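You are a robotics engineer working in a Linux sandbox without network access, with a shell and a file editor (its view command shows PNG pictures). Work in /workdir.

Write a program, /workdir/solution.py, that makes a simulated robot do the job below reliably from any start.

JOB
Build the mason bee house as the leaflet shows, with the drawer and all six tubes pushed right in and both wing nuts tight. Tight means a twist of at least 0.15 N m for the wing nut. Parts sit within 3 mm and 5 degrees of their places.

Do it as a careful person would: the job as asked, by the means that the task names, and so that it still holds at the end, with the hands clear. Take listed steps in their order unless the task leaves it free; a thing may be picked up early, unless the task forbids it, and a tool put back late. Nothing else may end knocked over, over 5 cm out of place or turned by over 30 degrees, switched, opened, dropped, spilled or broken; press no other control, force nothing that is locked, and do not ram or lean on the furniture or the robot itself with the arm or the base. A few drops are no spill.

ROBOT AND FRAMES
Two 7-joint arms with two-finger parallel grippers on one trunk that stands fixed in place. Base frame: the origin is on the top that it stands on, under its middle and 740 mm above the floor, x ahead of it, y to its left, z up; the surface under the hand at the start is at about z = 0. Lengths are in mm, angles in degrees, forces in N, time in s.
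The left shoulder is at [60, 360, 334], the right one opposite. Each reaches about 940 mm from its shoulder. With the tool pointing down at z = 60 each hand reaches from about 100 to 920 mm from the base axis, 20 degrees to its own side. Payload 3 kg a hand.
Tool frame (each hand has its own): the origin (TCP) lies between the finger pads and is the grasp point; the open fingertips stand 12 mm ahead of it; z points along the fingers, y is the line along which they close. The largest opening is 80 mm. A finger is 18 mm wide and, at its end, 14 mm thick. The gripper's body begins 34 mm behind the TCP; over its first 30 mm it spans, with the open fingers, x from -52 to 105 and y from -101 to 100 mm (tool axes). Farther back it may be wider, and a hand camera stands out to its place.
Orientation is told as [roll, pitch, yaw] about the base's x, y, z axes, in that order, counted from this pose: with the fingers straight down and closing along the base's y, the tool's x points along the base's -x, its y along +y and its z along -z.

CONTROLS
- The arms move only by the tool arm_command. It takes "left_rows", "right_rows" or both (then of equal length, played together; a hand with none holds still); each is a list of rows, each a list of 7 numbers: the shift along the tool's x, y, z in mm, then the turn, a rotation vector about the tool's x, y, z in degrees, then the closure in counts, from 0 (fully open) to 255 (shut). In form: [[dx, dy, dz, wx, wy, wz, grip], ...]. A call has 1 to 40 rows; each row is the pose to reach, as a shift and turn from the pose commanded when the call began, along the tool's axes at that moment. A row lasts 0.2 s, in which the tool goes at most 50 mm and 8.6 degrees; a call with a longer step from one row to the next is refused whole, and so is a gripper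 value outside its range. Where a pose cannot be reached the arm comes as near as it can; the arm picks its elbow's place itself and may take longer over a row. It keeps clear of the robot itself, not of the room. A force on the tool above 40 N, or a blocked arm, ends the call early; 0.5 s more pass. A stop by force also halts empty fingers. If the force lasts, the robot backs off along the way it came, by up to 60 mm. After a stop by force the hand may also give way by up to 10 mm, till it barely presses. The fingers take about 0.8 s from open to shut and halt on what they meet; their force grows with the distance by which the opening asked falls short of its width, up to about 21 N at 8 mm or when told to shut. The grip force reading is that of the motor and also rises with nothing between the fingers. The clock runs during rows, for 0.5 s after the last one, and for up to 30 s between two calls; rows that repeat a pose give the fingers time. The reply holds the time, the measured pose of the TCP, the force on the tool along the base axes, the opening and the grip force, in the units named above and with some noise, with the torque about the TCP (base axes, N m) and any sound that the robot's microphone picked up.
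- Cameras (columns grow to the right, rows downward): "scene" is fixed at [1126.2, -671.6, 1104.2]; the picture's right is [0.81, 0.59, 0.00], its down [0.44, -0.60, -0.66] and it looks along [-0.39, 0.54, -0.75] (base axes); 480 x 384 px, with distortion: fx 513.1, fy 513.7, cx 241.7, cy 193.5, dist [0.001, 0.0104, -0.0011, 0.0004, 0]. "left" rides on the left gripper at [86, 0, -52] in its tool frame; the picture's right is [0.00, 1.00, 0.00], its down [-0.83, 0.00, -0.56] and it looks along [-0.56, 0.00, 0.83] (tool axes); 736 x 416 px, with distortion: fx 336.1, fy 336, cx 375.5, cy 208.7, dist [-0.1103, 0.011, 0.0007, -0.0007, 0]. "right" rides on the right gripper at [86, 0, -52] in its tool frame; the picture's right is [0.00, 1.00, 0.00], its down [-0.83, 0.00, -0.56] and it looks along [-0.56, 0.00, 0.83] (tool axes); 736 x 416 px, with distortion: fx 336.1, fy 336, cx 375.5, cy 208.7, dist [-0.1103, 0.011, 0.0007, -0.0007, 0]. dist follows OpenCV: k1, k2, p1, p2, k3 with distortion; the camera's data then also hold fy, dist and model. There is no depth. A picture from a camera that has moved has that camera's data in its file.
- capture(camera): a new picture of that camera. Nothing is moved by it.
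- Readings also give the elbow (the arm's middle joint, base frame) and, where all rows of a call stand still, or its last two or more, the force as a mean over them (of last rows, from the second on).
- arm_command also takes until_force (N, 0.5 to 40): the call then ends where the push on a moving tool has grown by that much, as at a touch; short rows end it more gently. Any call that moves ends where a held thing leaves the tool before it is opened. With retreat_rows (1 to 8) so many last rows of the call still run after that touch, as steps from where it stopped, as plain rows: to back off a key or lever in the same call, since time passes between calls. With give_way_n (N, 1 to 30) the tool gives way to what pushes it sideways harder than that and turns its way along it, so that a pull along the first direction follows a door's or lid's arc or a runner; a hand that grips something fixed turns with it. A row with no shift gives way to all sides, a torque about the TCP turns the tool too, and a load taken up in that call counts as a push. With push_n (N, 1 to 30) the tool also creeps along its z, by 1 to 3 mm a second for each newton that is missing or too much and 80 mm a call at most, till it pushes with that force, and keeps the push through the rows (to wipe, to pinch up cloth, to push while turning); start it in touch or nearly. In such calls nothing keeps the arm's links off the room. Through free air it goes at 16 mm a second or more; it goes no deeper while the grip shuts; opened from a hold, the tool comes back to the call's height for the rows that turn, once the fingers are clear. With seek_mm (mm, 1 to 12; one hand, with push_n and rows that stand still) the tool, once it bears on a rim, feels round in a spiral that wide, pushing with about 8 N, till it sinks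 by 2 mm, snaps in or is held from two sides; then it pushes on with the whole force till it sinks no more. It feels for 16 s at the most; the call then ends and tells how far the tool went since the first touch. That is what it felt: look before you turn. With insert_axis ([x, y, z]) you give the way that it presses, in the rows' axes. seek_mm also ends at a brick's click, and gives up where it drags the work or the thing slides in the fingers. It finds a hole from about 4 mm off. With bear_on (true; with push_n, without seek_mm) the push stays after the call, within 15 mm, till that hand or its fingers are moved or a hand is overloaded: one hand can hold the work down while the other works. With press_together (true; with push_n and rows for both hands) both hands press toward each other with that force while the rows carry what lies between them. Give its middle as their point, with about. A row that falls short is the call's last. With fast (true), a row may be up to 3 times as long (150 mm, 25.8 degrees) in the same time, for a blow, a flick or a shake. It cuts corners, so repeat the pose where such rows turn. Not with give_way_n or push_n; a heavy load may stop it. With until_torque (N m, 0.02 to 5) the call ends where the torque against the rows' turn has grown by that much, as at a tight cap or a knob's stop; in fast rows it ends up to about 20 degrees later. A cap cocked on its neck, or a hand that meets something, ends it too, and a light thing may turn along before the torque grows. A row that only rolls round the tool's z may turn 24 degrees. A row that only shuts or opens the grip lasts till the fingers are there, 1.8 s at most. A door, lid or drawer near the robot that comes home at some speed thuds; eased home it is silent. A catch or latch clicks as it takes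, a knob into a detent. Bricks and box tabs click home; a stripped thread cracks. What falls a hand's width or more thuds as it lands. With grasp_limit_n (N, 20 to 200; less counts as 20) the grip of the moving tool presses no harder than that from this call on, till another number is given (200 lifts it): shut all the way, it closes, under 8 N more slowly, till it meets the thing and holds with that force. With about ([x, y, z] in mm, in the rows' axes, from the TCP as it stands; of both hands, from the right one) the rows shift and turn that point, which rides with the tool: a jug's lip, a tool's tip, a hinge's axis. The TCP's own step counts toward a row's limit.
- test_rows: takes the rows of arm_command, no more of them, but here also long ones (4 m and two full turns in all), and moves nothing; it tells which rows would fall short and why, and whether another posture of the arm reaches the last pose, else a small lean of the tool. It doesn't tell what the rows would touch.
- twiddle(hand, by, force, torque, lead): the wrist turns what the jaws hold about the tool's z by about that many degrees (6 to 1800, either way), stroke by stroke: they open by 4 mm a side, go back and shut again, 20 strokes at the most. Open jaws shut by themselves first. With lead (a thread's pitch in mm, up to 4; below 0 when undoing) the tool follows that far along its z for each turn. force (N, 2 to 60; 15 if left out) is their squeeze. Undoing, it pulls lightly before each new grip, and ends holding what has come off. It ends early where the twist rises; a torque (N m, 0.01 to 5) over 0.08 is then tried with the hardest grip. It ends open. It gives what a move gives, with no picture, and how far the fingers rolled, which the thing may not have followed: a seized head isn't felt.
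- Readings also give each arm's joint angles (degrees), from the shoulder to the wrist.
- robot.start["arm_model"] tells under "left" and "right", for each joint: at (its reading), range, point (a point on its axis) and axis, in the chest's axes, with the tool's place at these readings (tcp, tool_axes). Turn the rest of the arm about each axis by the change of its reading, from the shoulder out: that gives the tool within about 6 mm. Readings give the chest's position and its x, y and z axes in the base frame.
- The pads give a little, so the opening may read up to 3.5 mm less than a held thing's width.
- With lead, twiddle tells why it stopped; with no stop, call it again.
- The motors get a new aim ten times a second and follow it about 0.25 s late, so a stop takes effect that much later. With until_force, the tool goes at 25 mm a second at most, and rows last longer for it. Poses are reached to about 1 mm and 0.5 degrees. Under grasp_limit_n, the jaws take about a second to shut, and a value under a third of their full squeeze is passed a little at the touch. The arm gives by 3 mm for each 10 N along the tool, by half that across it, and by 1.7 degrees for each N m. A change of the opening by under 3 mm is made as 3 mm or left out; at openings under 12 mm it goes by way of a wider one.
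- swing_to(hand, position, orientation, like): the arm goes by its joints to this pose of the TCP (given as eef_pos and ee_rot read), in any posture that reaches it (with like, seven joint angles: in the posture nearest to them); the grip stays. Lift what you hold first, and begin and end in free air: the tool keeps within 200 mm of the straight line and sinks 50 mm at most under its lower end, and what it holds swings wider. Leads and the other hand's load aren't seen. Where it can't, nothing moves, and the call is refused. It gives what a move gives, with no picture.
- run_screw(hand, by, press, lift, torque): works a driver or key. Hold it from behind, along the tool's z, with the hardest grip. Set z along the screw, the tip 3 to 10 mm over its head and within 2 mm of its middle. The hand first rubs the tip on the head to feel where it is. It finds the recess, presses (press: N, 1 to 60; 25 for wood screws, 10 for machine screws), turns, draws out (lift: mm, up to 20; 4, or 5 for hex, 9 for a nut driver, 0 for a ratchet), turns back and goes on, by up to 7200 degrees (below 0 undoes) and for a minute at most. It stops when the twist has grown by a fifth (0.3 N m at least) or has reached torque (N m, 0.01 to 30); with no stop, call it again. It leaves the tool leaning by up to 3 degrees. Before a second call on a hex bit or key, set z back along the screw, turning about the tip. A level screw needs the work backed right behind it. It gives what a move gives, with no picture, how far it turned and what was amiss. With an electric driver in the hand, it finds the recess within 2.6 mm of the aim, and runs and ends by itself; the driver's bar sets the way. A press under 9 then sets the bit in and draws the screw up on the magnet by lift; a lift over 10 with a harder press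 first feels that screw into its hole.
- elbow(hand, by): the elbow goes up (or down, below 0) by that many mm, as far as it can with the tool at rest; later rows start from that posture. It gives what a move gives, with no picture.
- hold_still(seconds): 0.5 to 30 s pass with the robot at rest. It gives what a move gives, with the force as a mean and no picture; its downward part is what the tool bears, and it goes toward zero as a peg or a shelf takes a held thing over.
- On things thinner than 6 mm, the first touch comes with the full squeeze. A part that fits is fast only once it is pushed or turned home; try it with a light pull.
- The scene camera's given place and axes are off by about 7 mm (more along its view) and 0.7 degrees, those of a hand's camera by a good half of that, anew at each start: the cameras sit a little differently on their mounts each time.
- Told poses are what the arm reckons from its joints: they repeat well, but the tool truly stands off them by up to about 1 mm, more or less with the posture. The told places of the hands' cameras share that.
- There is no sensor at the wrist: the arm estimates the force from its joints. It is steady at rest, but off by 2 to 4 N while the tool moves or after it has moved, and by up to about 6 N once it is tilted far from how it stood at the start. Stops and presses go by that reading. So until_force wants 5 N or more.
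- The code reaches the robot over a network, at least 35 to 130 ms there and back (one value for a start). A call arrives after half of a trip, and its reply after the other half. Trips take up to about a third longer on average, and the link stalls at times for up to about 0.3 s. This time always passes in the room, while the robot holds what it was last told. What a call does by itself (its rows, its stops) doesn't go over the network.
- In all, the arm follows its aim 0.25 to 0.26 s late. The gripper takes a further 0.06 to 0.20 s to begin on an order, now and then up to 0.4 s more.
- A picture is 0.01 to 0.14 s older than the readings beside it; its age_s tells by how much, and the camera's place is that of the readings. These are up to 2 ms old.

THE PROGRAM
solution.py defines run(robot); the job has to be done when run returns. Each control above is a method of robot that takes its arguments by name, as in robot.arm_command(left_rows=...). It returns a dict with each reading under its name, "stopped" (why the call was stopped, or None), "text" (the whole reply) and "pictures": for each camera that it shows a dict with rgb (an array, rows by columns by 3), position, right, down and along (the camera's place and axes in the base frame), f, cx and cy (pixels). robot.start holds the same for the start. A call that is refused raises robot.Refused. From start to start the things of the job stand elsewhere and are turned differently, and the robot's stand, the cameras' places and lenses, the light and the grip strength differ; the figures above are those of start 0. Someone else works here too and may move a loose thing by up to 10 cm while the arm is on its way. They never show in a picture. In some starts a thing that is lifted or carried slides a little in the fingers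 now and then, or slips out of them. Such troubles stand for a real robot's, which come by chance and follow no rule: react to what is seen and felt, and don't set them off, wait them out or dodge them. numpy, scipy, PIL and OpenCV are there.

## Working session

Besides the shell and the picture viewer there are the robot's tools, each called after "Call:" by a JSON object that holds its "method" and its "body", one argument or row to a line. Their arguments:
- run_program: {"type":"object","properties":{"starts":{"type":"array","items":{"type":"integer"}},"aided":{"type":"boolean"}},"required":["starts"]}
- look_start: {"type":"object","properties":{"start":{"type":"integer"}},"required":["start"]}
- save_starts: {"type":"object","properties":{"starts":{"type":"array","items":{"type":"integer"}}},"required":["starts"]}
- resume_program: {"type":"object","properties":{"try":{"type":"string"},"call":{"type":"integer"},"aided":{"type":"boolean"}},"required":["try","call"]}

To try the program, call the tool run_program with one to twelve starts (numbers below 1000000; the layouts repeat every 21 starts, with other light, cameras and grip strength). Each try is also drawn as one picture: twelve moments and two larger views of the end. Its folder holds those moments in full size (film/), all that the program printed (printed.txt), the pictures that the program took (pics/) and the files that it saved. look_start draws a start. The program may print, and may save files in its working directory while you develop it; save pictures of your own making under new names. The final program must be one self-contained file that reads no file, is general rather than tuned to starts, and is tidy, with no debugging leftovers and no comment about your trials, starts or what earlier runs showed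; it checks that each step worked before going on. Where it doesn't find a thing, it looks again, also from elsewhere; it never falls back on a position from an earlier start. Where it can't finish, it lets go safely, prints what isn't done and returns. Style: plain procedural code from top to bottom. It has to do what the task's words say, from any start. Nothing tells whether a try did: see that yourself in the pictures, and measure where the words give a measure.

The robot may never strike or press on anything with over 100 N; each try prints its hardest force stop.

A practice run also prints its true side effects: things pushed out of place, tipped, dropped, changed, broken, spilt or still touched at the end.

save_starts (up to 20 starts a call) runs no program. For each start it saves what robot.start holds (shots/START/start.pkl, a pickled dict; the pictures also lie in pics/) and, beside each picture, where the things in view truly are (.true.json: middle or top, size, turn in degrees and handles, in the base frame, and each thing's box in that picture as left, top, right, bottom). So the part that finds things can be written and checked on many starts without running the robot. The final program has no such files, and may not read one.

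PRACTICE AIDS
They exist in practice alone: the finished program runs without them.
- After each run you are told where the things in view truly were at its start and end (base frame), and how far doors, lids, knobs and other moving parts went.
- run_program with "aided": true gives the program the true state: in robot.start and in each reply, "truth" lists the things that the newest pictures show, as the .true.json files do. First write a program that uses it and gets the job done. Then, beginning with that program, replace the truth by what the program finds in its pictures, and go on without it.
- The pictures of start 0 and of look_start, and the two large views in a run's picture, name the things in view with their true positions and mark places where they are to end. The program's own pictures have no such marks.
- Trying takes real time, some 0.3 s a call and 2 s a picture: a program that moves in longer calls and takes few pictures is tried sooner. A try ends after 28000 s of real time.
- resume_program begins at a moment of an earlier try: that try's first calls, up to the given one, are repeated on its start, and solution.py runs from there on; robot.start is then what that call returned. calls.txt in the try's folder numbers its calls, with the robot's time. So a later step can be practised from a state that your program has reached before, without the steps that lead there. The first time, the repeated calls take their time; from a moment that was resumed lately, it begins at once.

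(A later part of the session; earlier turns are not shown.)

```bash
cd /workdir; cat src/f_look.py src/g_hand.py
```

```text
# ---------------------------------------------------------------- looking round

AREA = (430, 0), (370, 560)
OVERVIEW = (470, 230, 180), (480, 200, 90), (480, 170, -90)
SECOND_OVERVIEW = (380, 330, 180), (420, 60, 135), (560, 260, 135)


def overviews(spots):
    """Views of the whole table. Each free hand takes its camera to the spots on its own side."""
    views = []
    for hand, side in zip(HANDS, (1, -1)):
        if not busy(hand):
            open_to(hand, 80)
            for x, y, heading in spots:
                pose = aimed(heading * side, 24)
                pose[:3, 3] = (x, y * side, 440) - pose[:3, :3] @ CAMERA[:3, 3]
                if travel(hand, pose):
                    views.append(look(hand))
            park(hand)
    return views


def in_sight(spot, tool):
    """Whether no tall thing stands between a hand's camera and the ground round a spot."""
    points = np.array([spot + (x, y, 0) for x in (-15, 15) for y in (-15, 15)])
    eye = (tool @ CAMERA)[:3, 3]
    return not any(hidden(apply(inverse(PLACE[n]), points), apply(inverse(PLACE[n]), eye), shape_of(n)["solid"], 0).any()
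                   for n in ("shell", "roof", "block", "leaflet") if n in PLACE)


def views_round(spot, distance=380, count=3):
    """Views of a spot from several sides, taken by a free hand."""
    views = []
    for hand in sorted(HANDS, key=lambda h: np.linalg.norm(ROBOT[h]["points"][0] - spot)):
        if busy(hand) or len(views) > 1:
            continue
        open_to(hand, 80)
        for farther, lean in ((0, 0), (40, -15), (110, -25)):
            for heading in (180, 60, -60, 120, -120, 0):
                pose = view_pose(aimed(heading, lean), spot, distance + farther)
                if (len(views) < count and all(apart(pose, view["tool"])[1] > 50 for view in views)
                        and in_sight(spot, pose) and passable(hand, [pose], 80, room=15) and travel(hand, pose)):
                    views.append(look(hand))
    return views


def search(name, views, centre, reach):
    """Finds a thing in the views at hand, else from nearer by, else in new views of the whole table."""
    if views:
        if find(views, name, centre, reach):
            return True
        centre = candidates(views, name, centre, reach, 1)[0][0][:2, 3]
    if find(views_round(np.r_[centre, 30]), name, centre, (170, 170)):
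        return True
    return find(overviews(OVERVIEW + SECOND_OVERVIEW), name, *AREA)


def nut_near(name, spot, reach=14):
    """Looks from nearby whether a nut stands or lies near a spot."""
    views = views_round(spot + (0, 0, 8), 190, 2)
    return bool(views) and nut_at(views, name, spot, reach)


def nut_among(name, views, centre, reach):
    """Looks for a nut at the most striking spots in some views."""
    return bool(views) and any(nut_near(name, spot) for spot in nut_spots(views, centre, reach, 3))


def find_again(name):
    """Looks for a thing where it last was, then farther and farther away."""
    if name not in NUTS:
        return search(name, [], middle_of(name)[:2], None)
    if name in PLACE:
        spot = np.r_[middle_of(name)[:2], floor_of(name)]
        del PLACE[name]
        if (nut_near(name, spot, 25) or spot[2] > 20 and nut_near(name, apply(PLACE["roof"], (0, 0, 10)), 100)
                or nut_among(name, views_round(spot * (1, 1, 0)), spot[:2], (170, 170))):
            return True
    return nut_among(name, overviews(OVERVIEW + SECOND_OVERVIEW), *AREA)


def survey():
    """Finds everything on the table, and how the cameras sit on their mounts."""
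    views = overviews(OVERVIEW)
    for hand in HANDS:
        WHITE[hand] = table_tint([view for view in views if view["hand"] == hand])
    for name in ("shell", "roof", "block", "drawer"):
        PLACE[name] = candidates(views, name, *AREA, 1)[0][0]
    PLACE.update(adjust(views, PLACE, (5, 5, 2, 2, 2, 3), (12, 12, 8, 5, 3, 2, 2), HANDS))
    PLACE.update(adjust(views, PLACE, (5, 5, 2, 2, 2, 3), (8, 8, 5, 3, 2, 2), HANDS, pads=True))
    if not all(search(name, views, *AREA) for name in ("leaflet", "shell", "roof", "guard", "block", "drawer", *TUBES)):
        return False
    tubes = np.mean([middle_of(name) for name in TUBES], 0)
    if not (search("tube board", views, tubes[:2], (110, 110))
            and search("roof board", views, middle_of("guard")[:2], (190, 190))):
        return False
    if apply(inverse(PLACE["tube board"]), tubes)[1] > 0:
        PLACE["tube board"] = PLACE["tube board"] @ turn(0, 0, 180)
    PLACE["rack"], PLACE["stand"] = PLACE["tube board"], PLACE["guard"]
    PLACE.update(zip(TUBES, sorted((PLACE[name] for name in TUBES), key=lambda at: -apart(at, PLACE["shell"])[0])))
    for name in NUTS:
        nut_among(name, views, *AREA)
    return True


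def front_view(hand, distance=230):
    """A view down on the house's front, by this hand if it can get there, or None."""
    target = apply(PLACE["shell"], (0, -70, 70))
    for turns in (((90, 58), (90, 45)), ((-90, 15), (0, 25), (180, 25))):
        for viewer in (hand, other(hand)):
            for heading, lean in turns:
                pose = view_pose(PLACE["shell"] @ aimed(heading, lean), target, distance)
                if not busy(viewer) and passable(viewer, [pose], gap_of(viewer), room=12) and travel(viewer, pose):
                    return look(viewer)
    return None


def refit(view, name, pose, freedom, nudges):
    """Fits a thing's pose from where it is thought to be and, till the fit is good, from some poses beside that."""
    fits = []
    for nudge in [np.eye(4), *nudges]:
        fits.append(fit([view], name, nudge @ pose, freedom, (5, 3, 2, 2) if name in NUTS else (12, 8, 5, 3, 2, 2)))
        if fits[-1][1] > 0.75 or name in NUTS:
            break
    return max(fits, key=lambda entry: entry[1])


def still_there(view, name):
    """Tells whether a thing shows about where it is thought to be, and notes its exact pose."""
    up = np.abs(PLACE[name][2, :3]) > 0.7
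    nudges = [shift(*apply(turn(0, 0, yaw_of(PLACE[name]) + angle), (far, 0, 0)))
              for far in (6, 13) for angle in range(0, 360, 90)]
    pose, score = refit(view, name, PLACE[name], np.where([*~up, *up], 10, 0.3), nudges)
    if score > 0.45:
        put(name, pose)
    return score > 0.45


def check_house(hand):
    """Notes where the house stands now, looking for it if need be. Gives a view of its front, or None."""
    top = "roof" if "roof" in FITTED else "shell"
    for _ in range(2):
        view = front_view(hand)
        if view and still_there(view, top):
            return view
        if not find_again(top):
            break
    return None


def still_held(view, freedom=(3, 3, 3, 3, 3, 3)):
    """Tells whether the hand's load shows in its fingers, and notes how it sits there."""
    name, grasp = HELD[view["hand"]]
    slides = [shift(x, 0, z) @ turn(0, tilt, 0) for x, z, tilt in
              ((0, 6, 0), (0, 0, 10), (0, 0, -10), (6, 0, 0), (-6, 0, 0), (0, 0, 22), (0, 0, -22))]
    nudges = [view["tool"] @ slide @ inverse(view["tool"]) for slide in slides]
    pose, score = refit(view, name, view["tool"] @ grasp, freedom, nudges)
    if score > 0.45:
        HELD[view["hand"]] = name, inverse(view["tool"]) @ pose
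    return score > 0.45


def short_of_home(view, name, home):
    """How far a part in the house is from its home along its way in, or None if it doesn't show there."""
    way = way_in(name)
    freedom = (*(0.6 + 2.4 * np.abs(way)), 0.3, 0.3, 0.3) if way[1] else (1.5, 1.5, 3, 2, 2, 1)
    starts = [PLACE["shell"] @ home @ shift(*-out * way) for out in range(0, 46 if way[1] else 23, 3)]
    pose, score = max((fit([view], name, start, freedom, (4, 2, 2)) for start in starts), key=lambda f: f[1])
    if score < 0.5:
        return None
    PLACE[name] = pose
    corners = shape_of(name)["skin"]
    return ((corners - apply(inverse(PLACE["shell"] @ home) @ pose, corners)) @ way).max()


# ---------------------------------------------------------------- handling

def take(hand, name, grasp):
    """Takes hold of a thing, after a last look from just above it."""
    local, width, opening = grasp
    open_to(hand, opening)
    if not travel(hand, raised(PLACE[name] @ local, 55)) or not still_there(look(hand), name):
        return False
    goal = PLACE[name] @ local
    settle(hand, raised(goal, 28))
    low = name in NUTS and lean_of(PLACE[name]) > 45
    if glide(hand, raised(goal, 2 * low), 4, until_force=12):
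        if low:
            glide(hand, raised(goal, -4), 1, until_force=7)
        open_to(hand, 0)
        if width - 5 < gap_of(hand) < opening - 4:
            TAKEN[hand] = tool_of(hand), opening
            HELD[hand] = name, inverse(tool_of(hand)) @ PLACE.pop(name)
            return True
        open_to(hand, opening)
    glide(hand, raised(goal, 55))
    return False


def carried(hand, pose):
    """The tool's pose that gives its load this pose."""
    return pose @ inverse(HELD[hand][1])


def let_go(hand, opening):
    """Opens the fingers and lifts them clear."""
    name, grasp = HELD.pop(hand)
    put(name, tool_of(hand) @ grasp)
    open_to(hand, opening)
    tool = tool_of(hand)
    glide(hand, shift(*-25 * PLACE[name][:3, 1]) @ tool if name in TUBES else raised(tool, 45), 15)


def move(name, goal, hand, grasp, lift):
    """Lifts a thing a little and sets it down at another pose."""
    if not take(hand, name, grasp):
        return False
    inside = {part: PLACE.pop(part) for part in FITTED if name == "shell"}
    glide(hand, raised(tool_of(hand), lift + 3), 8)
    start, end = tool_of(hand), raised(carried(hand, goal), lift + 3)
    length, angle = apart(start, end)
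    fine = play(hand, [between(start, end, share) for share in eased(int(max(length / 15, angle / 5)) + 2)])
    glide(hand, raised(tool_of(hand), -lift - 3), 4, until_force=15)
    PLACE.update(inside)
    let_go(hand, grasp[2])
    return still_there(look(hand), name) and fine


def arrange(name, need):
    """Moves a thing, if it has to be moved for a need to be met."""
    for spare in (6, 4, 3):
        if need(spare):
            return True
        plan = plan_place(name, need)
        if plan is None:
            return False
        if not move(name, *plan) and not find_again(name):
            return False
    return bool(need(3))


def aim(hand, slack):
    """Takes a look at the load and the shell. Tells whether both show, and the load has slid by less than the slack."""
    name, before = HELD[hand]
    view = look(hand)
    if not still_held(view) or name != "roof" and not still_there(view, "shell"):
        return False
    points = shape_of(name)["skin"]
    return np.linalg.norm(apply(before, points) - apply(HELD[hand][1], points), axis=1).max() < slack


def line_up(hand, name, home):
    """Takes the load to the start of its way in, after a look from above that. Tells whether it can go on."""
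    if not (travel(hand, carried(hand, raised(way_of(name, home)[0], 22))) and holds(hand) and aim(hand, np.inf)):
        return False
    tools = [carried(hand, pose) for pose in way_of(name, home)]
    return passable(hand, tools, TAKEN[hand][1], ("shell",), 1, 1) and glide(hand, tools[0], 8)


def depth_of(hand, home):
    """How far the hand's load has entered the house."""
    name, grasp = HELD[hand]
    return (inverse(on_way(name, home, 0)) @ tool_of(hand) @ grasp)[:3, 3] @ way_in(name)


def enter(hand, name, home, nudge):
    """Takes the load along its way into the house. Tells whether it got to where it is let go."""
    if not (settle(hand, carried(hand, on_way(name, home, -5) @ nudge)) and aim(hand, 7)
            and settle(hand, carried(hand, on_way(name, home, -4) @ nudge))
            and glide(hand, carried(hand, on_way(name, home, 8) @ nudge), 1.6, until_force=7)
            and aim(hand, 7) and depth_of(hand, home) > 5):
        return False
    end = carried(hand, way_of(name, home)[1] @ between(np.eye(4), nudge, 0.5))
    glide(hand, end, 5, until_force=12)
    return apart(tool_of(hand), end)[0] < 16


def bring(hand, name, home):
    """Brings the load into the house, trying a little aside where it doesn't enter."""
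    way = way_in(name)
    for x, y in ((0, 0), (0, 0), (0, 1), (0, -1), (1, 0), (-1, 0)):
        if not line_up(hand, name, home):
            break
        if enter(hand, name, home, shift(*(np.cross((1, 0, 0), way) * y + (x, 0, 0)) * (1.4 if way[1] else 0.8))):
            return True
        back = max(depth_of(hand, home), -10) + (40 if name in TUBES else 16)
        glide(hand, shift(*-back * on_way(name, home, 0)[:3, :3] @ way) @ tool_of(hand), 6)
        if not holds(hand):
            break
    return False


def holds(hand):
    """Whether the hand still has its load. If not, it is noted as lying below, and the hand goes up."""
    if hand in HELD and gap_of(hand) < 1.5:
        name, grasp = HELD.pop(hand)
        pose = tool_of(hand) @ grasp
        roofed = "roof" in FITTED and (np.abs(apply(inverse(PLACE["roof"]), pose[:3, 3])[:2]) < 95).all()
        put(name, flat(*pose[:2, 3], PLACE["roof"][2, 3] + 10 if roofed else ground_at(pose[:3, 3]), yaw_of(pose)))
        glide(hand, raised(tool_of(hand), 80), 15)
    return hand in HELD


def put_back(hand):
    """Sets a load that the hand still has down where it was taken."""
    if holds(hand):
        tool, opening = TAKEN[hand]
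        if not travel(hand, raised(tool, 45)) and park(hand):
            travel(hand, raised(tool, 45))
        if holds(hand):
            glide(hand, raised(tool_of(hand), tool[2, 3] - tool_of(hand)[2, 3]), 3, until_force=8)
            let_go(hand, opening)


def build_in(name, home):
    """Takes a part and brings it into the house. Gives the hand that did it, or None."""
    for _ in range(5):
        if not any(arrange(thing, lambda spare: plan_part(name, home, max(spare - 4, 2))) for thing in (name, "shell")):
            return None
        hand, grasp, PLACE[name] = plan_part(name, home, 9) or plan_part(name, home) or plan_part(name, home, 2)
        if name == "roof" and not check_house(hand):
            return None
        if take(hand, name, grasp):
            glide(hand, raised(tool_of(hand), 30), 8)
            for again in (True, False):
                if holds(hand) and still_held(look(hand)) and bring(hand, name, home):
                    let_go(hand, grasp[2])
                    if kind_of(name) not in PUSHES or still_there(look(hand), name):
                        return hand
                if not (again and holds(hand) and park(hand) and check_house(other(hand))):
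                    break
            put_back(hand)
        if hand in HELD or not find_again(name):
            return None
    return None


def back_up(hand, home, postures):
    """Sets a hand's shut fingers behind the shell, if there is room for that."""
    pose = plan_backing(hand, home, postures)
    if pose is not None:
        open_to(hand, 0)
        if travel(hand, pose @ shift(0, 0, -25)):
            HOLDING.add(hand)
            glide(hand, pose, 5, until_force=8)


def release(hand):
    if hand in HOLDING:
        glide(hand, tool_of(hand) @ shift(0, 0, -35), 8)
        HOLDING.remove(hand)


def push_in(hand, name, home, force):
    """Pushes a part in with shut fingers; for a firm push the other hand backs the house. Gives how far short it stays."""
    plan = plan_push(name, home, (hand, other(hand))) or plan_push(name, home, spare=2)
    if plan is None:
        return None
    hand, goal = plan
    way = (PLACE["shell"] @ home)[:3, 1]
    out = max((PLACE["shell"] @ home)[:3, 3] @ way - PLACE[name][:3, 3] @ way, 0)
    open_to(hand, 0)
    if not travel(hand, shift(*-way * (out + 10)) @ goal):
        return None
    if force > 15:
        back_up(other(hand), home, [joints_of(hand), solve(hand, goal, spare=2)])
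    glide(hand, shift(*way * (1.5 + 0.75 * force * busy(other(hand)))) @ goal, 2, until_force=force)
    view = look(hand)
    PLACE[name] = PLACE["shell"] @ home
    seen = still_there(view, "shell")
    short = PUSHES[kind_of(name)][0][1] - apply(inverse(PLACE["shell"] @ home) @ view["tool"], FINGER_EDGE[:3, 3])[1]
    PLACE[name] = PLACE["shell"] @ home @ shift(0, -max(short, 0), 0)
    glide(hand, shift(*-way * 25) @ tool_of(hand), 8)
    release(other(hand))
    return short if seen and (force <= 15 or check_house(hand)) else None


def press_down(hand, name, force):
    """Presses on the top of a part with shut fingers."""
    top = PLACE[name] @ shift(0, 0, shape_of(name)["high"][2] + 12)
    for heading in range(0, 360, 45):
        pose = top @ aimed(heading, 0)
        if passable(hand, [raised(pose, 30), raised(pose, 2)], 0, (name,)):
            open_to(hand, 0)
            if travel(hand, raised(pose, 15)):
                glide(hand, raised(pose, -25), 2, until_force=force)
                glide(hand, raised(tool_of(hand), 40))
            return


def seat(hand, name, home):
    """Brings a part in the house home and checks that, by where the push on it ends or by sight."""
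    for force in (12, 24, 30):
        if kind_of(name) in PUSHES:
            short = push_in(hand, name, home, force)
        else:
            if force > 15:
                press_down(hand, name, force)
            view = look(hand) if name == "roof" else check_house(hand)
            short = view and short_of_home(view, name, home)
        if short is None:
            check_house(hand)
        elif short < SLACK[kind_of(name)]:
            FITTED[name] = inverse(PLACE["shell"]) @ PLACE[name] if name == "block" else home
            put("shell", PLACE["shell"])
            return True
    return False


def install(name, home):
    hand = build_in(name, home)
    return bool(hand) and seat(hand, name, home)
```

```bash
cd /workdir; cat src/h_nuts.py src/z_run.py; cat dev/hooks.py dev/main.py dev/lib.py dev/ed.py dev/rep.sh; ls dev runs | head -150
```

```text
# ---------------------------------------------------------------- the wing nuts

def clear_for(name):
    """Moves a nut to where it can be taken and stood up once the roof is on."""
    return ((name in PLACE or find_again(name))
            and arrange(name, lambda spare: once_in({"roof": HOMES["roof"]}, plan_standing, name, spare)))


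def stand_up(name):
    """Stands a nut on the roof."""
    plan = plan_standing(name)
    if plan is None or not take(plan[0], name, plan[1]):
        return
    hand, grasp, goal = plan
    ledge = inverse(PLACE["roof"]) @ goal
    glide(hand, raised(tool_of(hand), 45), 8)
    if holds(hand) and travel(hand, carried(hand, raised(goal, 30))) and holds(hand):
        if still_there(look(hand), "roof"):
            goal = carried(hand, PLACE["roof"] @ ledge)
            settle(hand, raised(goal, 5))
            glide(hand, raised(goal, -0.5), 1.5, until_force=6)
            let_go(hand, grasp[2])
    put_back(hand)


def steady(hand, pose):
    """Presses down on the roof with shut fingers, and keeps pressing."""
    open_to(hand, 0)
    if not travel(hand, raised(pose, 25)):
        return False
    HOLDING.add(hand)
    glide(hand, raised(pose, 5), 10)
    glide(hand, raised(pose, -4), 1.5, until_force=6)
    down = -tool_of(hand)[2, :3]
    return order("arm_command", **{hand + "_rows": [[0, 0, 0, 0, 0, 0, GRIP[hand]]] * 8},
                 push_n=15, insert_axis=down.tolist(), bear_on=True)


def roll(hand, angle, step=12, **options):
    """Turns the tool about its own axis."""
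    rows = [[0, 0, 0, 0, 0, float(angle * share), GRIP[hand]] for share in eased(int(abs(angle) / step) + 2)]
    return order("arm_command", **{hand + "_rows": rows}, **options)


def rolled(hand, start):
    """How far the tool has turned about its own axis from a pose: -90 to 270 degrees."""
    return wrap(yaw_of(inverse(start) @ tool_of(hand)) - 90) + 90


def over(hand, start, stud, height):
    """The tool's pose, turned like the start, that has the held nut's base at a height above a stud's foot."""
    pose = start.copy()
    pose[:3, 3] = apply(stud, (0, 0, height)) - start[:3, :3] @ HELD[hand][1][:3, 3]
    return pose


def aim_nut(hand, stud):
    """Takes a look at the nut in the hand and at the roof. Gives the stud's pose, or None."""
    view = look(hand)
    if not still_held(view, (0.3, 2, 3, 0.1, 0.1, 3)) or not still_there(view, "roof"):
        return None
    return fit([view], "stud", PLACE["roof"] @ stud, (1, 1, 0.05, 0.1, 0.1, 1), (5, 3, 2, 2))[0]


def set_on(hand, stud, start, rest):
    """Sets the nut in the hand on a stud and gives it the first half turn, while the other hand steadies the house."""
    roof = PLACE["roof"]
    if not travel(hand, over(hand, start, roof @ stud, 35)) or aim_nut(hand, stud) is None:
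        return False
    if not steady(other(hand), PLACE["roof"] @ inverse(roof) @ rest):
        return False
    settle(hand, over(hand, start, PLACE["roof"] @ stud, 19))
    seen = aim_nut(hand, stud)
    if seen is None:
        return False
    settle(hand, over(hand, start, seen, 13))
    glide(hand, over(hand, start, seen, 5), 1, until_force=5)
    if (tool_of(hand) @ HELD[hand][1])[2, 3] - seen[2, 3] > 8:
        order("arm_command", **{hand + "_rows": [[0, 0, 0, 0, 0, 0, GRIP[hand]]] * 2}, push_n=6, seek_mm=4)
    roll(hand, 180, push_n=5)
    name, grasp = HELD.pop(hand)
    put(name, tool_of(hand) @ grasp)
    open_to(hand, 42)
    return True


def seen_on(hand, name, stud, start, height):
    """Looks at a stud from two sides with open fingers. Tells whether the nut is on it, below this height."""
    views = []
    for angle in (180, 0):
        roll(hand, angle - rolled(hand, start), 20)
        views.append(look(hand))
    foot = apply(PLACE["roof"], stud[:3, 3])
    return (nut_at(views, name, foot, 3, range(-2, 10)) and lean_of(PLACE[name]) < 5
            and PLACE[name][2, 3] - foot[2] < height)


def twist_of(hand):
    """The torque against a turn to the right about the tool's axis."""
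    return -tool_of(hand)[:3, 2] @ ROBOT["now"][hand + "_wrist_torque"]


def stroke(hand, start):
    """Turns a nut on by half a turn. Tells whether it came tight: the twist stays high, or its wings pry the fingers."""
    open_to(hand, 0)
    loose, careful, strain = gap_of(hand), 0, 0
    for _ in range(35):
        left = 180 - rolled(hand, start)
        if left < 3:
            break
        if careful or twist_of(hand) > 0.3:
            roll(hand, min(6, left))
            careful, strain = max(careful - 1, 0), strain + max(twist_of(hand) - 0.25, 0)
        elif not roll(hand, left, until_torque=0.3):
            careful = 6
        if strain > 1 or gap_of(hand) > loose + 1.2:
            return True
    return False


def turn_down(hand, name, stud, start):
    """Turns a nut that sits on a stud down till it is tight."""
    if not seen_on(hand, name, stud, start, 9):
        return False
    start, top = start.copy(), apply(PLACE["roof"], stud[:3, 3])[2]
    for count in range(18):
        start[:3, 3] = *PLACE[name][:2, 3], top + max(15, 19 - count / 2)
        glide(hand, start)
        tight = stroke(hand, start)
        open_to(hand, 42)
        if tight:
            return seen_on(hand, name, stud, start, 2)
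        roll(hand, -rolled(hand, start), 20)
    return False


def plan_screwing(name, stud):
    """A hand and a grasp for an upright nut, where the turning starts and where the other hand rests, or None."""
    for spare in (7, 2) if lean_of(PLACE[name]) < 45 else ():
        for hand, grasp, _ in takings(name, hub_grasps(name)):
            plan = plan_turning(stud, hand, spare)
            if plan:
                return hand, grasp, *plan
    return None


def screw_on(name, stud):
    """Screws a nut on a stud and tightens it. A lying nut is first stood on the roof."""
    for _ in range(7):
        if not find_again(name):
            return False
        plan = plan_screwing(name, stud)
        if plan is None:
            if not clear_for(name):
                return False
            stand_up(name)
            continue
        hand, grasp, start, rest = plan
        if not take(hand, name, grasp):
            continue
        glide(hand, raised(tool_of(hand), 45), 8)
        tight = gap_of(hand) < 15 and set_on(hand, stud, start, rest) and turn_down(hand, name, stud, start)
        glide(hand, raised(tool_of(hand), 40), 10)
        release(other(hand))
        if tight:
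            FITTED[name] = FITTED["roof"] @ stud @ turn(0, 0, yaw_of(PLACE[name]) - yaw_of(PLACE["roof"]))
            return check_house(hand)
        put_back(hand)
    return False


# ---------------------------------------------------------------- the job

def start_up(robot):
    for table in (ROBOT, WHITE, PLACE, HELD, TAKEN, FITTED, HOLDING):
        table.clear()
    ROBOT.update(robot=robot, now=robot.start)
    for hand in HANDS:
        ROBOT[hand] = read_arm(robot.start, hand)
        ROBOT[hand]["parked"] = solve(hand, PARKED[hand])
        GRIP[hand], MOUNT[hand] = 0, np.eye(4)


def fit_drawer():
    arrange("drawer", lambda spare: any(takings("drawer", GRASPS["drawer"])))
    arrange("shell", drawer_goes_in)
    return install("drawer", HOMES["drawer"])


def drawer_home():
    """Sees that the drawer is still home, and pushes it back if it has crept out."""
    hand = hands_for("drawer")[0]
    view = check_house(hand)
    short = view and short_of_home(view, "drawer", HOMES["drawer"])
    return short is not None and short < 1.5 or seat(hand, "drawer", FITTED.pop("drawer"))


def step(name):
    """Does the leaflet's step for a part."""
    if name == "drawer":
        return fit_drawer()
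    if name == "block":
        arrange("shell", rest_goes_in)
    if name in TUBES:
        return install(name, FITTED["block"] @ TUBE_HOMES[TUBES.index(name)])
    if name == "guard" and not drawer_home():
        return False
    if name in NUTS:
        return screw_on(name, STUDS[NUTS.index(name)])
    if name == "roof":
        for nut in NUTS:
            clear_for(nut)
    return install(name, HOMES[name])


def run(robot):
    start_up(robot)
    if survey():
        for name in PARTS:
            if not step(name):
                break
    for hand in HANDS:
        release(hand)
        put_back(hand)
    for hand in HANDS:
        park(hand)
    missing = [name for name in PARTS if name not in FITTED]
    print("Not done: " + ", ".join(missing) if missing else "The bee house is built.")

import pickle, time, glob, json, os
LOG=[]
_make_view=make_view
def make_view(hand,picture,tool,gap):
    LOG.append(dict(hand=hand,picture={k:v for k,v in picture.items() if k!='rgb'},png=cv2.imencode('.png',picture['rgb'])[1],tool=tool,gap=gap,place={k:v.copy() for k,v in PLACE.items()},held=dict(HELD),mount=dict(MOUNT),white=dict(WHITE),fitted=dict(FITTED),t=ROBOT['now']['time_s'],joints={k:joints_of(k) for k in HANDS}))
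    v=_make_view(hand,picture,tool,gap); v['id']=len(LOG)-1
    return v
STATES={}; CALLS=[0]
class Counting:
    def __init__(s,r): s.r=r; s.Refused=r.Refused
    def __getattr__(s,k):
        f=getattr(s.r,k)
        def g(**a):
            CALLS[0]+=1
            try: return f(**a)
            except s.Refused as e: REFUSED[0]=str(e)[:300]; raise
        return g
def mark(tag):
    STATES[round(ROBOT['now']['time_s'],1)]=pickle.dumps((tag,GRIP,MOUNT,WHITE,PLACE,HELD,FITTED,HOLDING,TAKEN,{h:ROBOT[h] for h in HANDS},CALLS[0]))
    print(f"MARK {tag} call={CALLS[0]} t={ROBOT['now']['time_s']}")
def dump():
    for l in LOG:
        if 'rgb' in l['picture']:
            l['picture']=dict(l['picture']); l['png']=cv2.imencode('.png',l['picture'].pop('rgb'))[1]
    pickle.dump(LOG,open('log.pkl','wb')); pickle.dump(STATES,open('states.pkl','wb'))
def begin0(robot):
    ROBOT.update(robot=Counting(robot),now=robot.start)
    t=round(robot.start['time_s'],1)
    if t>1:
        for f in sorted(glob.glob('/workdir/runs/*/states.pkl'))[::-1]:
            S=pickle.load(open(f,'rb')); k=[k for k in S if abs(k-t)<0.6]
            if k:
                tag,*ds,arms,CALLS[0]=pickle.loads(S[k[0]])
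                for a,b in zip((GRIP,MOUNT,WHITE,PLACE,HELD,FITTED,HOLDING,TAKEN),ds): a.update(b)
                ROBOT.update(arms); print('resumed',tag,f); return tag
        print('NO STATE',t); raise SystemExit
    for h in HANDS: ROBOT[h]=read_arm(robot.start,h); ROBOT[h]['parked']=solve(h,PARKED[h]); GRIP[h]=0; MOUNT[h]=np.eye(4)
def show(p): return f"({p[0,3]:.1f},{p[1,3]:.1f},{p[2,3]:.1f}|{' '.join(f'{a:.1f}' for a in Rotation.from_matrix(p[:3,:3]).as_euler('xyz',degrees=True))})"
def brief(h,tag=''):
    r=ROBOT['now']
    print(tag,r[h+'_eef_pos'],r[h+'_ee_rot'],'F',r[h+'_ft_force'],'T',r[h+'_wrist_torque'],'gap',r[h+'_finger_gap'],[l[:260] for l in r['text'].split('\n') if l and not l.startswith(('left','right','chest','time','stops so'))])
_order=order; MOVES=open('moves.txt','w'); REFUSED=['']
def order(control,**a):
    ok=_order(control,**a)
    if control!='hold_still':
        h=a.get('hand') or ('left' if 'left_rows' in a else 'right'); r=ROBOT['now']
        MOVES.write(f"c{CALLS[0]} {control[:5]} {h[0]} {ok} {r[h+'_eef_pos']} {r[h+'_ee_rot']} q{np.round(r[h+'_joint angles']).astype(int).tolist()} F{r[h+'_ft_force']} g{r[h+'_finger_gap']} {np.round(a['like']).astype(int).tolist() if 'like' in a else ''} {[l[:200] for l in r['text'].split(chr(10)) if l and not l.startswith(('left','right','chest','time','stops so'))] if ok is not None else REFUSED[0]}\n"); MOVES.flush()
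    if not ok:
        h=a.get('hand') or ('left' if 'left_rows' in a else 'right'); r=ROBOT['now']
        print(f"  STOP c{CALLS[0]} {h} {r[h+'_eef_pos']} F{r[h+'_ft_force']}",str(r['stopped']).split('):')[-1][:34])
    return ok
def _wrap_fit(f,held):
    def g(view,*a):
        get=lambda: HELD[view['hand']][1] if held else PLACE[a[0]]
        b=get().copy(); ok=f(view,*a); n=HELD[view['hand']][0] if held else a[0]
        print(f"  v{view['id']} {'held ' if held else ''}{n} {'' if ok else 'LOST'}{show(inverse(b)@get())} {agreement([view],n,view['tool']@get() if held else get()):.2f}")
        return ok
    return g
still_there=_wrap_fit(still_there,False); still_held=_wrap_fit(still_held,True)
def _trace(name,only_fail=False):
    f=globals()[name]
    def g(*a,**k):
        r=f(*a,**k)
        if not only_fail or not r: print(f"{name}({','.join(x for x in a if isinstance(x,str))}) -> {bool(r)} c{CALLS[0]}")
        return r
    globals()[name]=g
for _n in ('find_again','move','press_down','enter','set_on','turn_down','steady','seen_on','put_back'): _trace(_n)
_nut_at=nut_at
def nut_at(views,name,spot,reach,*a):
    ok=_nut_at(views,name,spot,reach,*a)
    print(f"  v{views[0]['id']}-{views[-1]['id']} {name} r{reach}",f"{show(PLACE[name])} {nut_scores(views,name,PLACE[name],np.zeros((1,3)))[0]:.2f} {agreement(views,name,PLACE[name]):.2f}" if ok else f'NONE {np.round(spot)}')
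    return ok
for _n in ('take','travel','find','survey','check_house','arrange','line_up','bring','drawer_home'): _trace(_n,True)
import traceback
_roll=roll
def roll(hand,angle,step=12,**o):
    ok=_roll(hand,angle,step,**o); r=ROBOT['now']
    if GRIP[hand]==255: print(f"   roll {angle:.0f} {'' if ok else 'STOP'} z{r[hand+'_eef_pos'][2]} T{twist_of(hand):.2f} gap {gap_of(hand)}",[l[:80] for l in r['text'].split('\n') if 'sound' in l] or '')
    return ok
def _val(name):
    f=globals()[name]
    def g(*a,**k):
        r=f(*a,**k); print(f"{name}({','.join(x for x in a if isinstance(x,str))}) = {r if r is None else round(float(r),1)} c{CALLS[0]}"); return r
    globals()[name]=g
_val('short_of_home')
_val('push_in')
_pb=plan_backing
def plan_backing(h,p,*a):
    r=_pb(h,p,*a)
    if len(a)==1: print('backing',h,r is not None and show(inverse(PLACE['shell'])@r))
    return r
_holds=holds
def holds(h):
    n=HELD.get(h); r=_holds(h)
    if n and not r: print('DROPPED',n[0],show(PLACE[n[0]]),CALLS[0])
    return r
_plan_place=plan_place
def plan_place(name,need):
    t=time.process_time(); r=_plan_place(name,need); print(f"plan_place {name} {show(PLACE[name])} ->",r and f"{show(r[0])} {r[1]} lift {r[3]}",'%.0fs'%(time.process_time()-t)); return r
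import sys
class Tee:
    def __init__(s): s.f=open('full.txt','w'); s.o=sys.stdout
    def write(s,t): s.f.write(t); s.f.flush()
    def flush(s): pass
def run(robot):
    tee=sys.stdout=Tee(); t0=time.process_time()
    parts = ["drawer", "block", *TUBES, "guard", "roof", *NUTS]
    try:
        tag=begin0(robot)
        if tag and tag!='survey': parts=parts[parts.index(tag)+1:]
        if tag or survey():
            if not tag: mark('survey')
            while parts and step(parts[0]):
                mark(parts.pop(0))
        for hand in HANDS:
            release(hand); put_back(hand)
        for hand in HANDS: park(hand)
    except Exception:
        e=traceback.format_exc(); print(e); tee.o.write(e[-400:])
    finally:
        sys.stdout=tee.o; dump()
    print("Not done: " + ", ".join(parts) if parts else "built.", 'cpu %.0f'%(time.process_time()-t0))
import sys,pickle,glob,json,time
sys.path.insert(0,'/workdir/dev')
from sheet import sheet
for f in sorted(glob.glob('/workdir/src/[a-z]_*.py')): exec(compile(open(f).read(),f,'exec'))
def load(run):
    L=pickle.load(open(f'/workdir/runs/{run}/log.pkl','rb'))
    for l in L:
        l['picture']['rgb']=cv2.imdecode(l['png'],1)
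    return L
def views_of(L):
    out=[]
    for l in L:
        v=make_view(l['hand'],l['picture'],l['tool'],l['gap']); v['rgb']=l['picture']['rgb']; out.append(v)
    return out
for h in HANDS: MOUNT[h]=np.eye(4)
def show(p): return f"({p[0,3]:.1f},{p[1,3]:.1f},{p[2,3]:.1f}|{' '.join(f'{a:.1f}' for a in Rotation.from_matrix(p[:3,:3]).as_euler('xyz',degrees=True))})"
exec(open('/workdir/dev/truth.py').read())
def truth(start):
    th=[]
    for f in glob.glob(f'/workdir/shots/{start%21}/pics/*.true.json'): th+=json.load(open(f))['things']
    return true_places(th)
def draw(v,poses,scale=1,crop=None,col=(255,0,255)):
    im=cv2.resize(v['rgb'],None,fx=scale,fy=scale,interpolation=cv2.INTER_CUBIC) if scale!=1 else v['rgb'].copy()
    for n,p in poses.items():
        pts,_=shown_edges(v,n,p)
        for x,y in (project(v,pts)+0.5)*scale-0.5:
            cv2.circle(im,(int(round(x)),int(round(y))),0 if scale<2 else 1,col,-1)
    if crop is not None:
        x,y,w,h=[int(c*scale) for c in crop]; x=max(0,min(x,im.shape[1]-w)); y=max(0,min(y,im.shape[0]-h)); im=im[y:y+h,x:x+w]
    return im
def setup(start):
    st=pickle.load(open(f'/workdir/shots/{start}/start.pkl','rb'))
    ROBOT['now']=dict(st); PLACE.clear(); FITTED.clear(); HELD.clear()
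    for h,s in zip(HANDS,(1,-1)):
        ROBOT[h]=read_arm(st,h); ROBOT[h]['parked']=ROBOT['now'][h+'_joint angles']=solve(h,PARKED[h])
    PLACE.update(truth(start))
    PLACE.setdefault('leaflet',flat(280,0,0,90)@RECLINED)
    if 'tube board' not in PLACE:
        c=np.mean([middle_of(n) for n in TUBES],0); PLACE['tube board']=flat(*c[:2],0,yaw_of(PLACE['tube 1']))@shift(0,88,0)
    PLACE['rack']=PLACE['tube board']
def ctx(l):
    PLACE.clear(); PLACE.update(l['place']); HELD.clear(); HELD.update(l['held']); MOUNT.update(l['mount']); WHITE.update(l['white']); FITTED.clear(); FITTED.update(l['fitted'])
def over(L,i,names=None,**k):
    l=L[i]; ctx(l); v=views_of([l])[0]; P={n:p for n,p in PLACE.items() if n not in BOARDS+('leaflet','rack') and (names is None or n in names)}
    if l['hand'] in HELD: n,g=HELD[l['hand']]; P[n]=l['tool']@g
    return draw(v,P,**k)
def state(run,i):
    """log + arms of a run, with the state at view i"""
    L=load(run); st=pickle.loads(list(pickle.load(open(f'/workdir/runs/{run}/states.pkl','rb')).values())[0])
    setup(0); ROBOT.update(st[-2]); ctx(L[i]); h=L[i]['hand']
    for k in HANDS: ROBOT['now'][k+'_joint angles']=ROBOT[k]['parked']
    ROBOT['now'][h+'_joint angles']=solve(h,L[i]['tool'],spare=0); ROBOT['now'][h+'_finger_gap']=L[i]['gap']
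    return L
def sub(p,a,b):
    s=open(p).read(); assert s.count(a)==1,(p,a[:60],s.count(a)); open(p,'w').write(s.replace(a,b))
def cut(p,a,b,new=''):
    s=open(p).read(); i=s.index(a); j=s.index(b,i) if b else len(s); open(p,'w').write(s[:i]+new+s[j:]); return s[i:j]
A,B,C,D,P,F,G,H,Z=['/workdir/src/'+n+'.py' for n in 'a_base b_arm c_eye d_find e_plan f_look g_hand h_nuts z_run'.split()]
#!/bin/bash
# usage: rep.sh run  -> one-line-per-event summary
for d in /workdir/runs/$1_start*; do echo "== $(basename $d) $(tail -n 1 $d/printed.txt)"; grep -n "Traceback\|Error\|plan_place.*None\|STOP\|False\|DROP\|LOST\|NONE\|put_back" $d/full.txt | grep -v "roll \|put_back(left) -> False c[0-9]*$\|put_back(right) -> False c[0-9]*$" | cut -c1-${2:-110} | head -n ${3:-14}; grep -h "leant\|thud\|crack" $d/moves.txt | sed 's/\[.*g[0-9.]* //' | cut -c1-140 | head -n 4; done
dev:
base0.py
build.sh
crops.py
dims.pkl
dims.py
dims2.py
ed.py
hooks.py
lib.py
m3.py
m4.py
main.py
o_nut.py
o_nut2.py
o_nut3.py
o_nutcrops.py
o_pads.py
o_plan.py
o_plan2.py
o_shell.py
o_tube.py
o_why.py
rep.sh
sheet.py
t1.py
t2.py
t3.py
t4.py
t5.py
t6.py
t7.py
t8.py
t9.py
t_survey.py
truth.py
vis0.py
zoom.py

runs:
002_start20
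004_start0
005_start15
006_start15
007_start1
007_start12
007_start18
007_start9
008_start9
009_start10
009_start9
010_start10
011_start10
012_start10
013_start10
014_start10
015_start4
016_start4
017_start4
018_start4
019_start4
020_start4
021_start4
022_start4
023_start4
024_start4
025_start4
026_start4
027_start4
028_start4
029_start11
029_start14
029_start16
029_start2
029_start29
029_start7
030_start4
031_start4
032_start4
033_start31
033_start42
033_start46
034_start31
034_start42
034_start46
035_start31
035_start44
035_start46
036_start31
036_start44
036_start46
036_start47
037_start31
038_start31
038_start44
038_start46
038_start47
039_start100
039_start101
039_start102
039_start103
039_start104
039_start105
039_start106
039_start107
```

```bash
cd /workdir; for r in 101 103; do echo == $r; awk '/MARK roof/{f=1} f' runs/039_start$r/full.txt | cut -c1-150; done
```

```text
== 101
MARK roof call=646 t=959.1
  v92-93 nut 1 r25 (449.9,-111.6,7.5|0.0 0.0 90.0) 0.57 0.79
find_again(nut 1) -> True c655
  v94 nut 1 (0.0,-0.2,-0.0|0.0 0.0 -0.9) 0.88
  v95 held nut 1 (-0.0,0.1,-0.5|0.0 -0.0 0.3) 0.82
  v95 roof (-1.1,-0.3,-0.5|-0.3 0.8 0.2) 0.75
  STOP c676 left [591.4, 163.2, 161.6] F[-2.3, 2.1, 1.4]  the force on the tool changed by 
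steady(left) -> True c677
  v96 held nut 1 (0.1,-0.0,-0.1|0.0 -0.0 0.1) 0.85
  v96 roof (-0.0,0.2,-0.1|-0.0 0.1 0.0) 0.74
  STOP c692 right [452.3, 87.0, 167.8] F[1.2, 1.5, 2.8]  the force on the tool changed by 
   roll 180  z167.2 T0.18 gap 12.4 
set_on(right) -> True c694
  v97-98 nut 1 r3 (452.3,87.2,151.7|-0.0 0.0 0.8) 0.56 0.78
seen_on(right,nut 1) -> True c700
   roll 180  z164.7 T0.09 gap 12.9 
   roll 180  z164.4 T-0.06 gap 12.9 
   roll 180  z163.7 T0.15 gap 12.9 
   roll 180  z163.1 T0.13 gap 12.9 
   roll 180  z163.6 T-0.00 gap 12.9 
   roll 180  z162.2 T0.06 gap 12.9 
   roll 180  z162.5 T0.05 gap 12.7 
   roll 180  z160.7 T0.03 gap 12.7 
   roll 180  z161.2 T0.01 gap 12.7 
   roll 180  z161.0 T0.07 gap 12.2 
   roll 180  z161.2 T0.04 gap 12.2 
  STOP c758 right [451.7, 88.0, 160.9] F[0.5, -0.3, 1.3]  the torque grew by the amount ask
   roll 180 STOP z160.9 T0.11 gap 12.2 
   roll 6  z160.9 T0.26 gap 12.2 
   roll 6  z160.9 T0.28 gap 12.4 
   roll 6  z160.9 T0.50 gap 12.7 
   roll 6  z160.8 T0.51 gap 12.9 
   roll 6  z160.9 T0.63 gap 12.9 
   roll 6  z160.9 T0.69 gap 13.1 
  v99-100 nut 1 r3 (450.2,88.8,146.4|0.0 -0.1 135.1) 0.56 0.70
seen_on(right,nut 1) -> True c771
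turn_down(right,nut 1) -> True c771
  v101 roof (-0.5,2.6,0.6|-0.2 -0.2 -0.5) 0.75
MARK nut 1 call=779 t=1197.0
  v102-103 nut 2 r25 (497.9,-109.3,14.9|89.8 4.6 82.1) 0.49 0.67
find_again(nut 2) -> True c788
  v104 nut 2 (0.4,-0.0,0.6|0.0 -2.3 0.0) 0.56
  STOP c802 right [513.2, -111.6, 21.0] F[0.1, 0.5, 2.7]  the force on the tool changed by 
  v105 roof (-0.0,-0.5,0.8|0.6 -0.5 -0.2) 0.80
put_back(right) -> False c818
  v106-107 nut 2 r25 (458.4,22.2,147.5|-0.0 -0.0 151.7) 0.65 0.81
find_again(nut 2) -> True c826
  v108 nut 2 (0.0,-0.2,-0.1|0.0 0.0 -0.9) 0.90
  v109 held nut 2 (-0.1,-0.3,-0.2|0.0 0.0 -1.0) 0.78
  v109 roof (0.9,-0.0,-0.2|-0.1 -0.1 -0.4) 0.79
travel(right) -> False c843
steady(right) -> False c843
set_on(left) -> False c843
put_back(left) -> False c848
  v110-111 nut 2 r25 (458.0,22.7,147.3|-0.0 -0.0 151.8) 0.62 0.77
find_again(nut 2) -> True c855
  v112 nut 2 (-0.4,-0.2,-0.1|0.0 0.0 -1.2) 0.88
  v113 held nut 2 (-0.1,-0.5,-0.2|0.0 0.0 -0.4) 0.81
  v113 roof (0.3,0.2,0.1|-0.2 -0.2 -0.1) 0.78
travel(right) -> False c872
steady(right) -> False c872
set_on(left) -> False c872
put_back(left) -> False c877
  v114-115 nut 2 r25 (458.6,24.0,147.4|-0.0 0.0 151.5) 0.61 0.79
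find_again(nut 2) -> True c884
  v116 nut 2 (-0.0,-0.1,-0.1|-0.0 0.0 -0.5) 0.90
  v117 held nut 2 (-0.1,0.2,-0.1|0.0 0.0 2.4) 0.70
  v117 roof (-0.3,-0.1,-0.2|0.1 0.0 0.0) 0.76
travel(right) -> False c901
steady(right) -> False c901
set_on(left) -> False c901
put_back(left) -> False c906
  v118-119 nut 2 r25 (458.4,24.1,147.4|-0.0 -0.0 151.3) 0.64 0.78
find_again(nut 2) -> True c913
  v120 nut 2 (0.1,-0.2,-0.1|-0.0 0.0 -0.6) 0.87
  v121 held nut 2 (-0.1,-0.0,0.2|0.0 0.0 -0.4) 0.78
  v121 roof (0.3,-0.0,-0.0|-0.1 -0.0 -0.0) 0.76
travel(right) -> False c930
steady(right) -> False c930
set_on(left) -> False c930
put_back(left) -> False c935
  v122-123 nut 2 r25 (458.3,23.8,147.2|-0.0 -0.0 151.2) 0.64 0.79
find_again(nut 2) -> True c942
  v124 nut 2 (-0.0,-0.1,-0.1|-0.0 0.0 -0.5) 0.91
  v125 held nut 2 (-0.1,-0.1,-0.1|0.0 0.0 -0.9) 0.81
  v125 roof (-0.0,0.0,-0.1|-0.0 -0.0 -0.0) 0.77
travel(right) -> False c959
steady(right) -> False c959
set_on(left) -> False c959
put_back(left) -> False c964
  v126-127 nut 2 r25 (459.3,24.4,147.2|-0.0 0.0 151.2) 0.64 0.81
find_again(nut 2) -> True c971
  v128 nut 2 (-0.2,-0.1,-0.1|0.0 0.0 -0.9) 0.88
  v129 held nut 2 (-0.0,-0.4,-0.3|-0.0 0.0 1.3) 0.77
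  v129 roof (0.0,0.2,0.1|-0.0 0.0 -0.0) 0.78
travel(right) -> False c988
steady(right) -> False c988
set_on(left) -> False c988
put_back(left) -> False c993
put_back(left) -> False c993
put_back(right) -> False c993
== 103
MARK roof call=636 t=863.3
  v94-95 nut 1 r25 (448.8,-236.2,14.4|89.7 -17.6 57.5) 0.64 0.70
find_again(nut 1) -> True c645
  v96 nut 1 (0.0,-0.2,-0.5|0.0 0.1 0.0) 0.68
  STOP c657 right [460.6, -243.2, 21.2] F[1.5, -0.6, 1.8]  the force on the tool changed by 
  v97 roof (-0.7,1.1,0.4|-0.0 -0.2 -0.1) 0.75
put_back(right) -> False c673
  v98-99 nut 1 r25 (512.5,-114.0,146.9|-0.0 -0.1 -2.0) 0.59 0.86
find_again(nut 1) -> True c680
  v100 nut 1 (0.1,0.1,-0.1|0.1 0.0 -0.1) 0.86
  v101 held nut 1 (-0.1,0.3,0.1|-0.0 0.0 -0.1) 0.70
  v101 roof (-0.1,-0.7,0.2|0.1 0.1 0.1) 0.84
  STOP c700 left [559.5, 12.8, 161.2] F[-1.5, 0.3, -1.6]  the force on the tool changed by 
steady(left) -> True c701
  v102 held nut 1 (-0.1,-0.1,-0.0|0.0 -0.0 -0.3) 0.67
  v102 roof (0.1,-0.1,0.1|-0.2 0.1 -0.0) 0.67
  STOP c716 right [448.4, -99.9, 169.4] F[-0.8, -0.6, -1.8]  the force on the tool changed by 
  STOP c717 right [447.9, -99.3, 166.9] F[0.4, 3.2, -1.5]  it sank and bears again, or is he
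   roll 180  z166.2 T0.01 gap 12.5 
set_on(right) -> True c719
  v103-104 nut 1 r3 (448.1,-99.3,152.1|-0.0 -0.0 115.7) 0.49 0.75
seen_on(right,nut 1) -> True c725
   roll 180  z165.0 T0.04 gap 12.5 
   roll 180  z164.1 T0.04 gap 12.5 
   roll 180  z163.9 T0.01 gap 12.5 
   roll 180  z163.5 T0.06 gap 12.5 
   roll 180  z162.9 T0.06 gap 12.5 
   roll 180  z162.3 T0.05 gap 12.2 
   roll 180  z162.0 T0.11 gap 12.0 
   roll 180  z161.6 T0.07 gap 12.0 
   roll 180  z161.0 T0.05 gap 12.0 
   roll 180  z161.0 T-0.05 gap 12.0 
   roll 180  z160.8 T-0.00 gap 12.0 
  STOP c783 right [448.3, -99.8, 160.9] F[1.8, -0.1, -0.6]  the torque grew by the amount ask
   roll 180 STOP z160.9 T0.04 gap 12.0 
   roll 6  z160.9 T0.26 gap 12.2 
   roll 6  z160.9 T0.54 gap 12.2 
   roll 6  z161.1 T0.58 gap 12.7 
   roll 6  z161.1 T0.52 gap 12.7 
   roll 6  z161.1 T0.69 gap 12.7 
  v105-106 nut 1 r3 (447.2,-98.2,146.8|0.0 -0.0 66.1) 0.44 0.63
seen_on(right,nut 1) -> True c795
turn_down(right,nut 1) -> True c795
  v107 roof (0.9,-0.2,-0.2|0.1 0.7 -0.6) 0.82
MARK nut 1 call=801 t=1144.0
  v108-109 nut 2 r25 (502.2,-206.5,7.7|-0.0 0.0 89.5) 0.54 0.75
find_again(nut 2) -> True c811
  v110 nut 2 (-0.1,-0.2,-0.1|-0.1 0.0 -0.6) 0.75
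  v111 roof (-0.9,-0.0,0.0|0.1 -0.4 -0.1) 0.74
put_back(right) -> False c839
  v112-113 nut 2 r25 (513.4,-115.0,146.7|-0.0 -0.0 73.2) 0.64 0.82
find_again(nut 2) -> True c846
  v114 nut 2 (-0.1,-0.3,-0.0|0.0 -0.0 -0.6) 0.82
  v115 held nut 2 (-0.1,0.3,0.2|0.0 0.0 0.7) 0.75
  v115 roof (0.2,-0.4,0.4|-0.2 -0.3 0.1) 0.77
travel(right) -> False c864
steady(right) -> False c864
set_on(left) -> False c864
put_back(left) -> False c869
  v116-117 nut 2 r25 (512.7,-114.4,146.3|0.0 0.0 73.0) 0.55 0.86
find_again(nut 2) -> True c877
  v118 nut 2 (-0.4,-0.2,-0.0|0.0 -0.0 -0.8) 0.82
  v119 held nut 2 (-0.0,0.8,0.5|0.0 0.0 -0.8) 0.68
  v119 roof (0.1,0.2,-0.0|-0.2 -0.2 -0.2) 0.70
travel(right) -> False c895
steady(right) -> False c895
set_on(left) -> False c895
put_back(left) -> False c900
  v120-121 nut 2 r25 (513.2,-113.6,146.8|-0.0 0.0 73.9) 0.62 0.79
find_again(nut 2) -> True c908
  v122 nut 2 (-0.3,-0.5,-0.0|0.0 -0.0 -1.3) 0.85
  v123 held nut 2 (-0.0,-0.2,0.1|0.0 -0.0 -0.1) 0.64
  v123 roof (0.1,-0.3,0.0|0.1 0.1 0.2) 0.78
travel(right) -> False c926
steady(right) -> False c926
set_on(left) -> False c926
put_back(left) -> False c931
  v124-125 nut 2 r25 (513.2,-113.6,146.5|-0.0 0.1 73.2) 0.62 0.82
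find_again(nut 2) -> True c939
  v126 nut 2 (0.1,-0.4,-0.0|0.0 -0.0 -0.7) 0.80
  v127 held nut 2 (-0.1,0.2,0.3|-0.0 0.0 -1.0) 0.61
  v127 roof (-0.0,0.1,-0.1|-0.0 -0.1 -0.2) 0.74
travel(right) -> False c957
steady(right) -> False c957
set_on(left) -> False c957
put_back(left) -> False c962
  v128-129 nut 2 r25 (514.2,-113.5,146.6|0.0 -0.0 74.0) 0.63 0.81
find_again(nut 2) -> True c970
  v130 nut 2 (0.1,-0.2,-0.1|0.0 0.0 -1.0) 0.79
  v131 held nut 2 (-0.1,-0.2,0.3|0.0 0.0 0.5) 0.72
  v131 roof (-0.1,-0.1,-0.0|-0.0 0.1 0.2) 0.77
travel(right) -> False c988
steady(right) -> False c988
set_on(left) -> False c988
put_back(left) -> False c993
  v132-133 nut 2 r25 (513.8,-113.5,146.5|-0.0 0.0 73.0) 0.62 0.81
find_again(nut 2) -> True c1001
  v134 nut 2 (-0.5,-0.3,-0.0|0.0 -0.0 -0.4) 0.86
  v135 held nut 2 (-0.0,0.3,0.1|-0.0 0.0 -1.1) 0.62
  v135 roof (0.0,-0.2,-0.0|0.1 0.0 -0.2) 0.71
travel(right) -> False c1019
steady(right) -> False c1019
set_on(left) -> False c1019
put_back(left) -> False c1024
put_back(left) -> False c1024
put_back(right) -> False c1024
```

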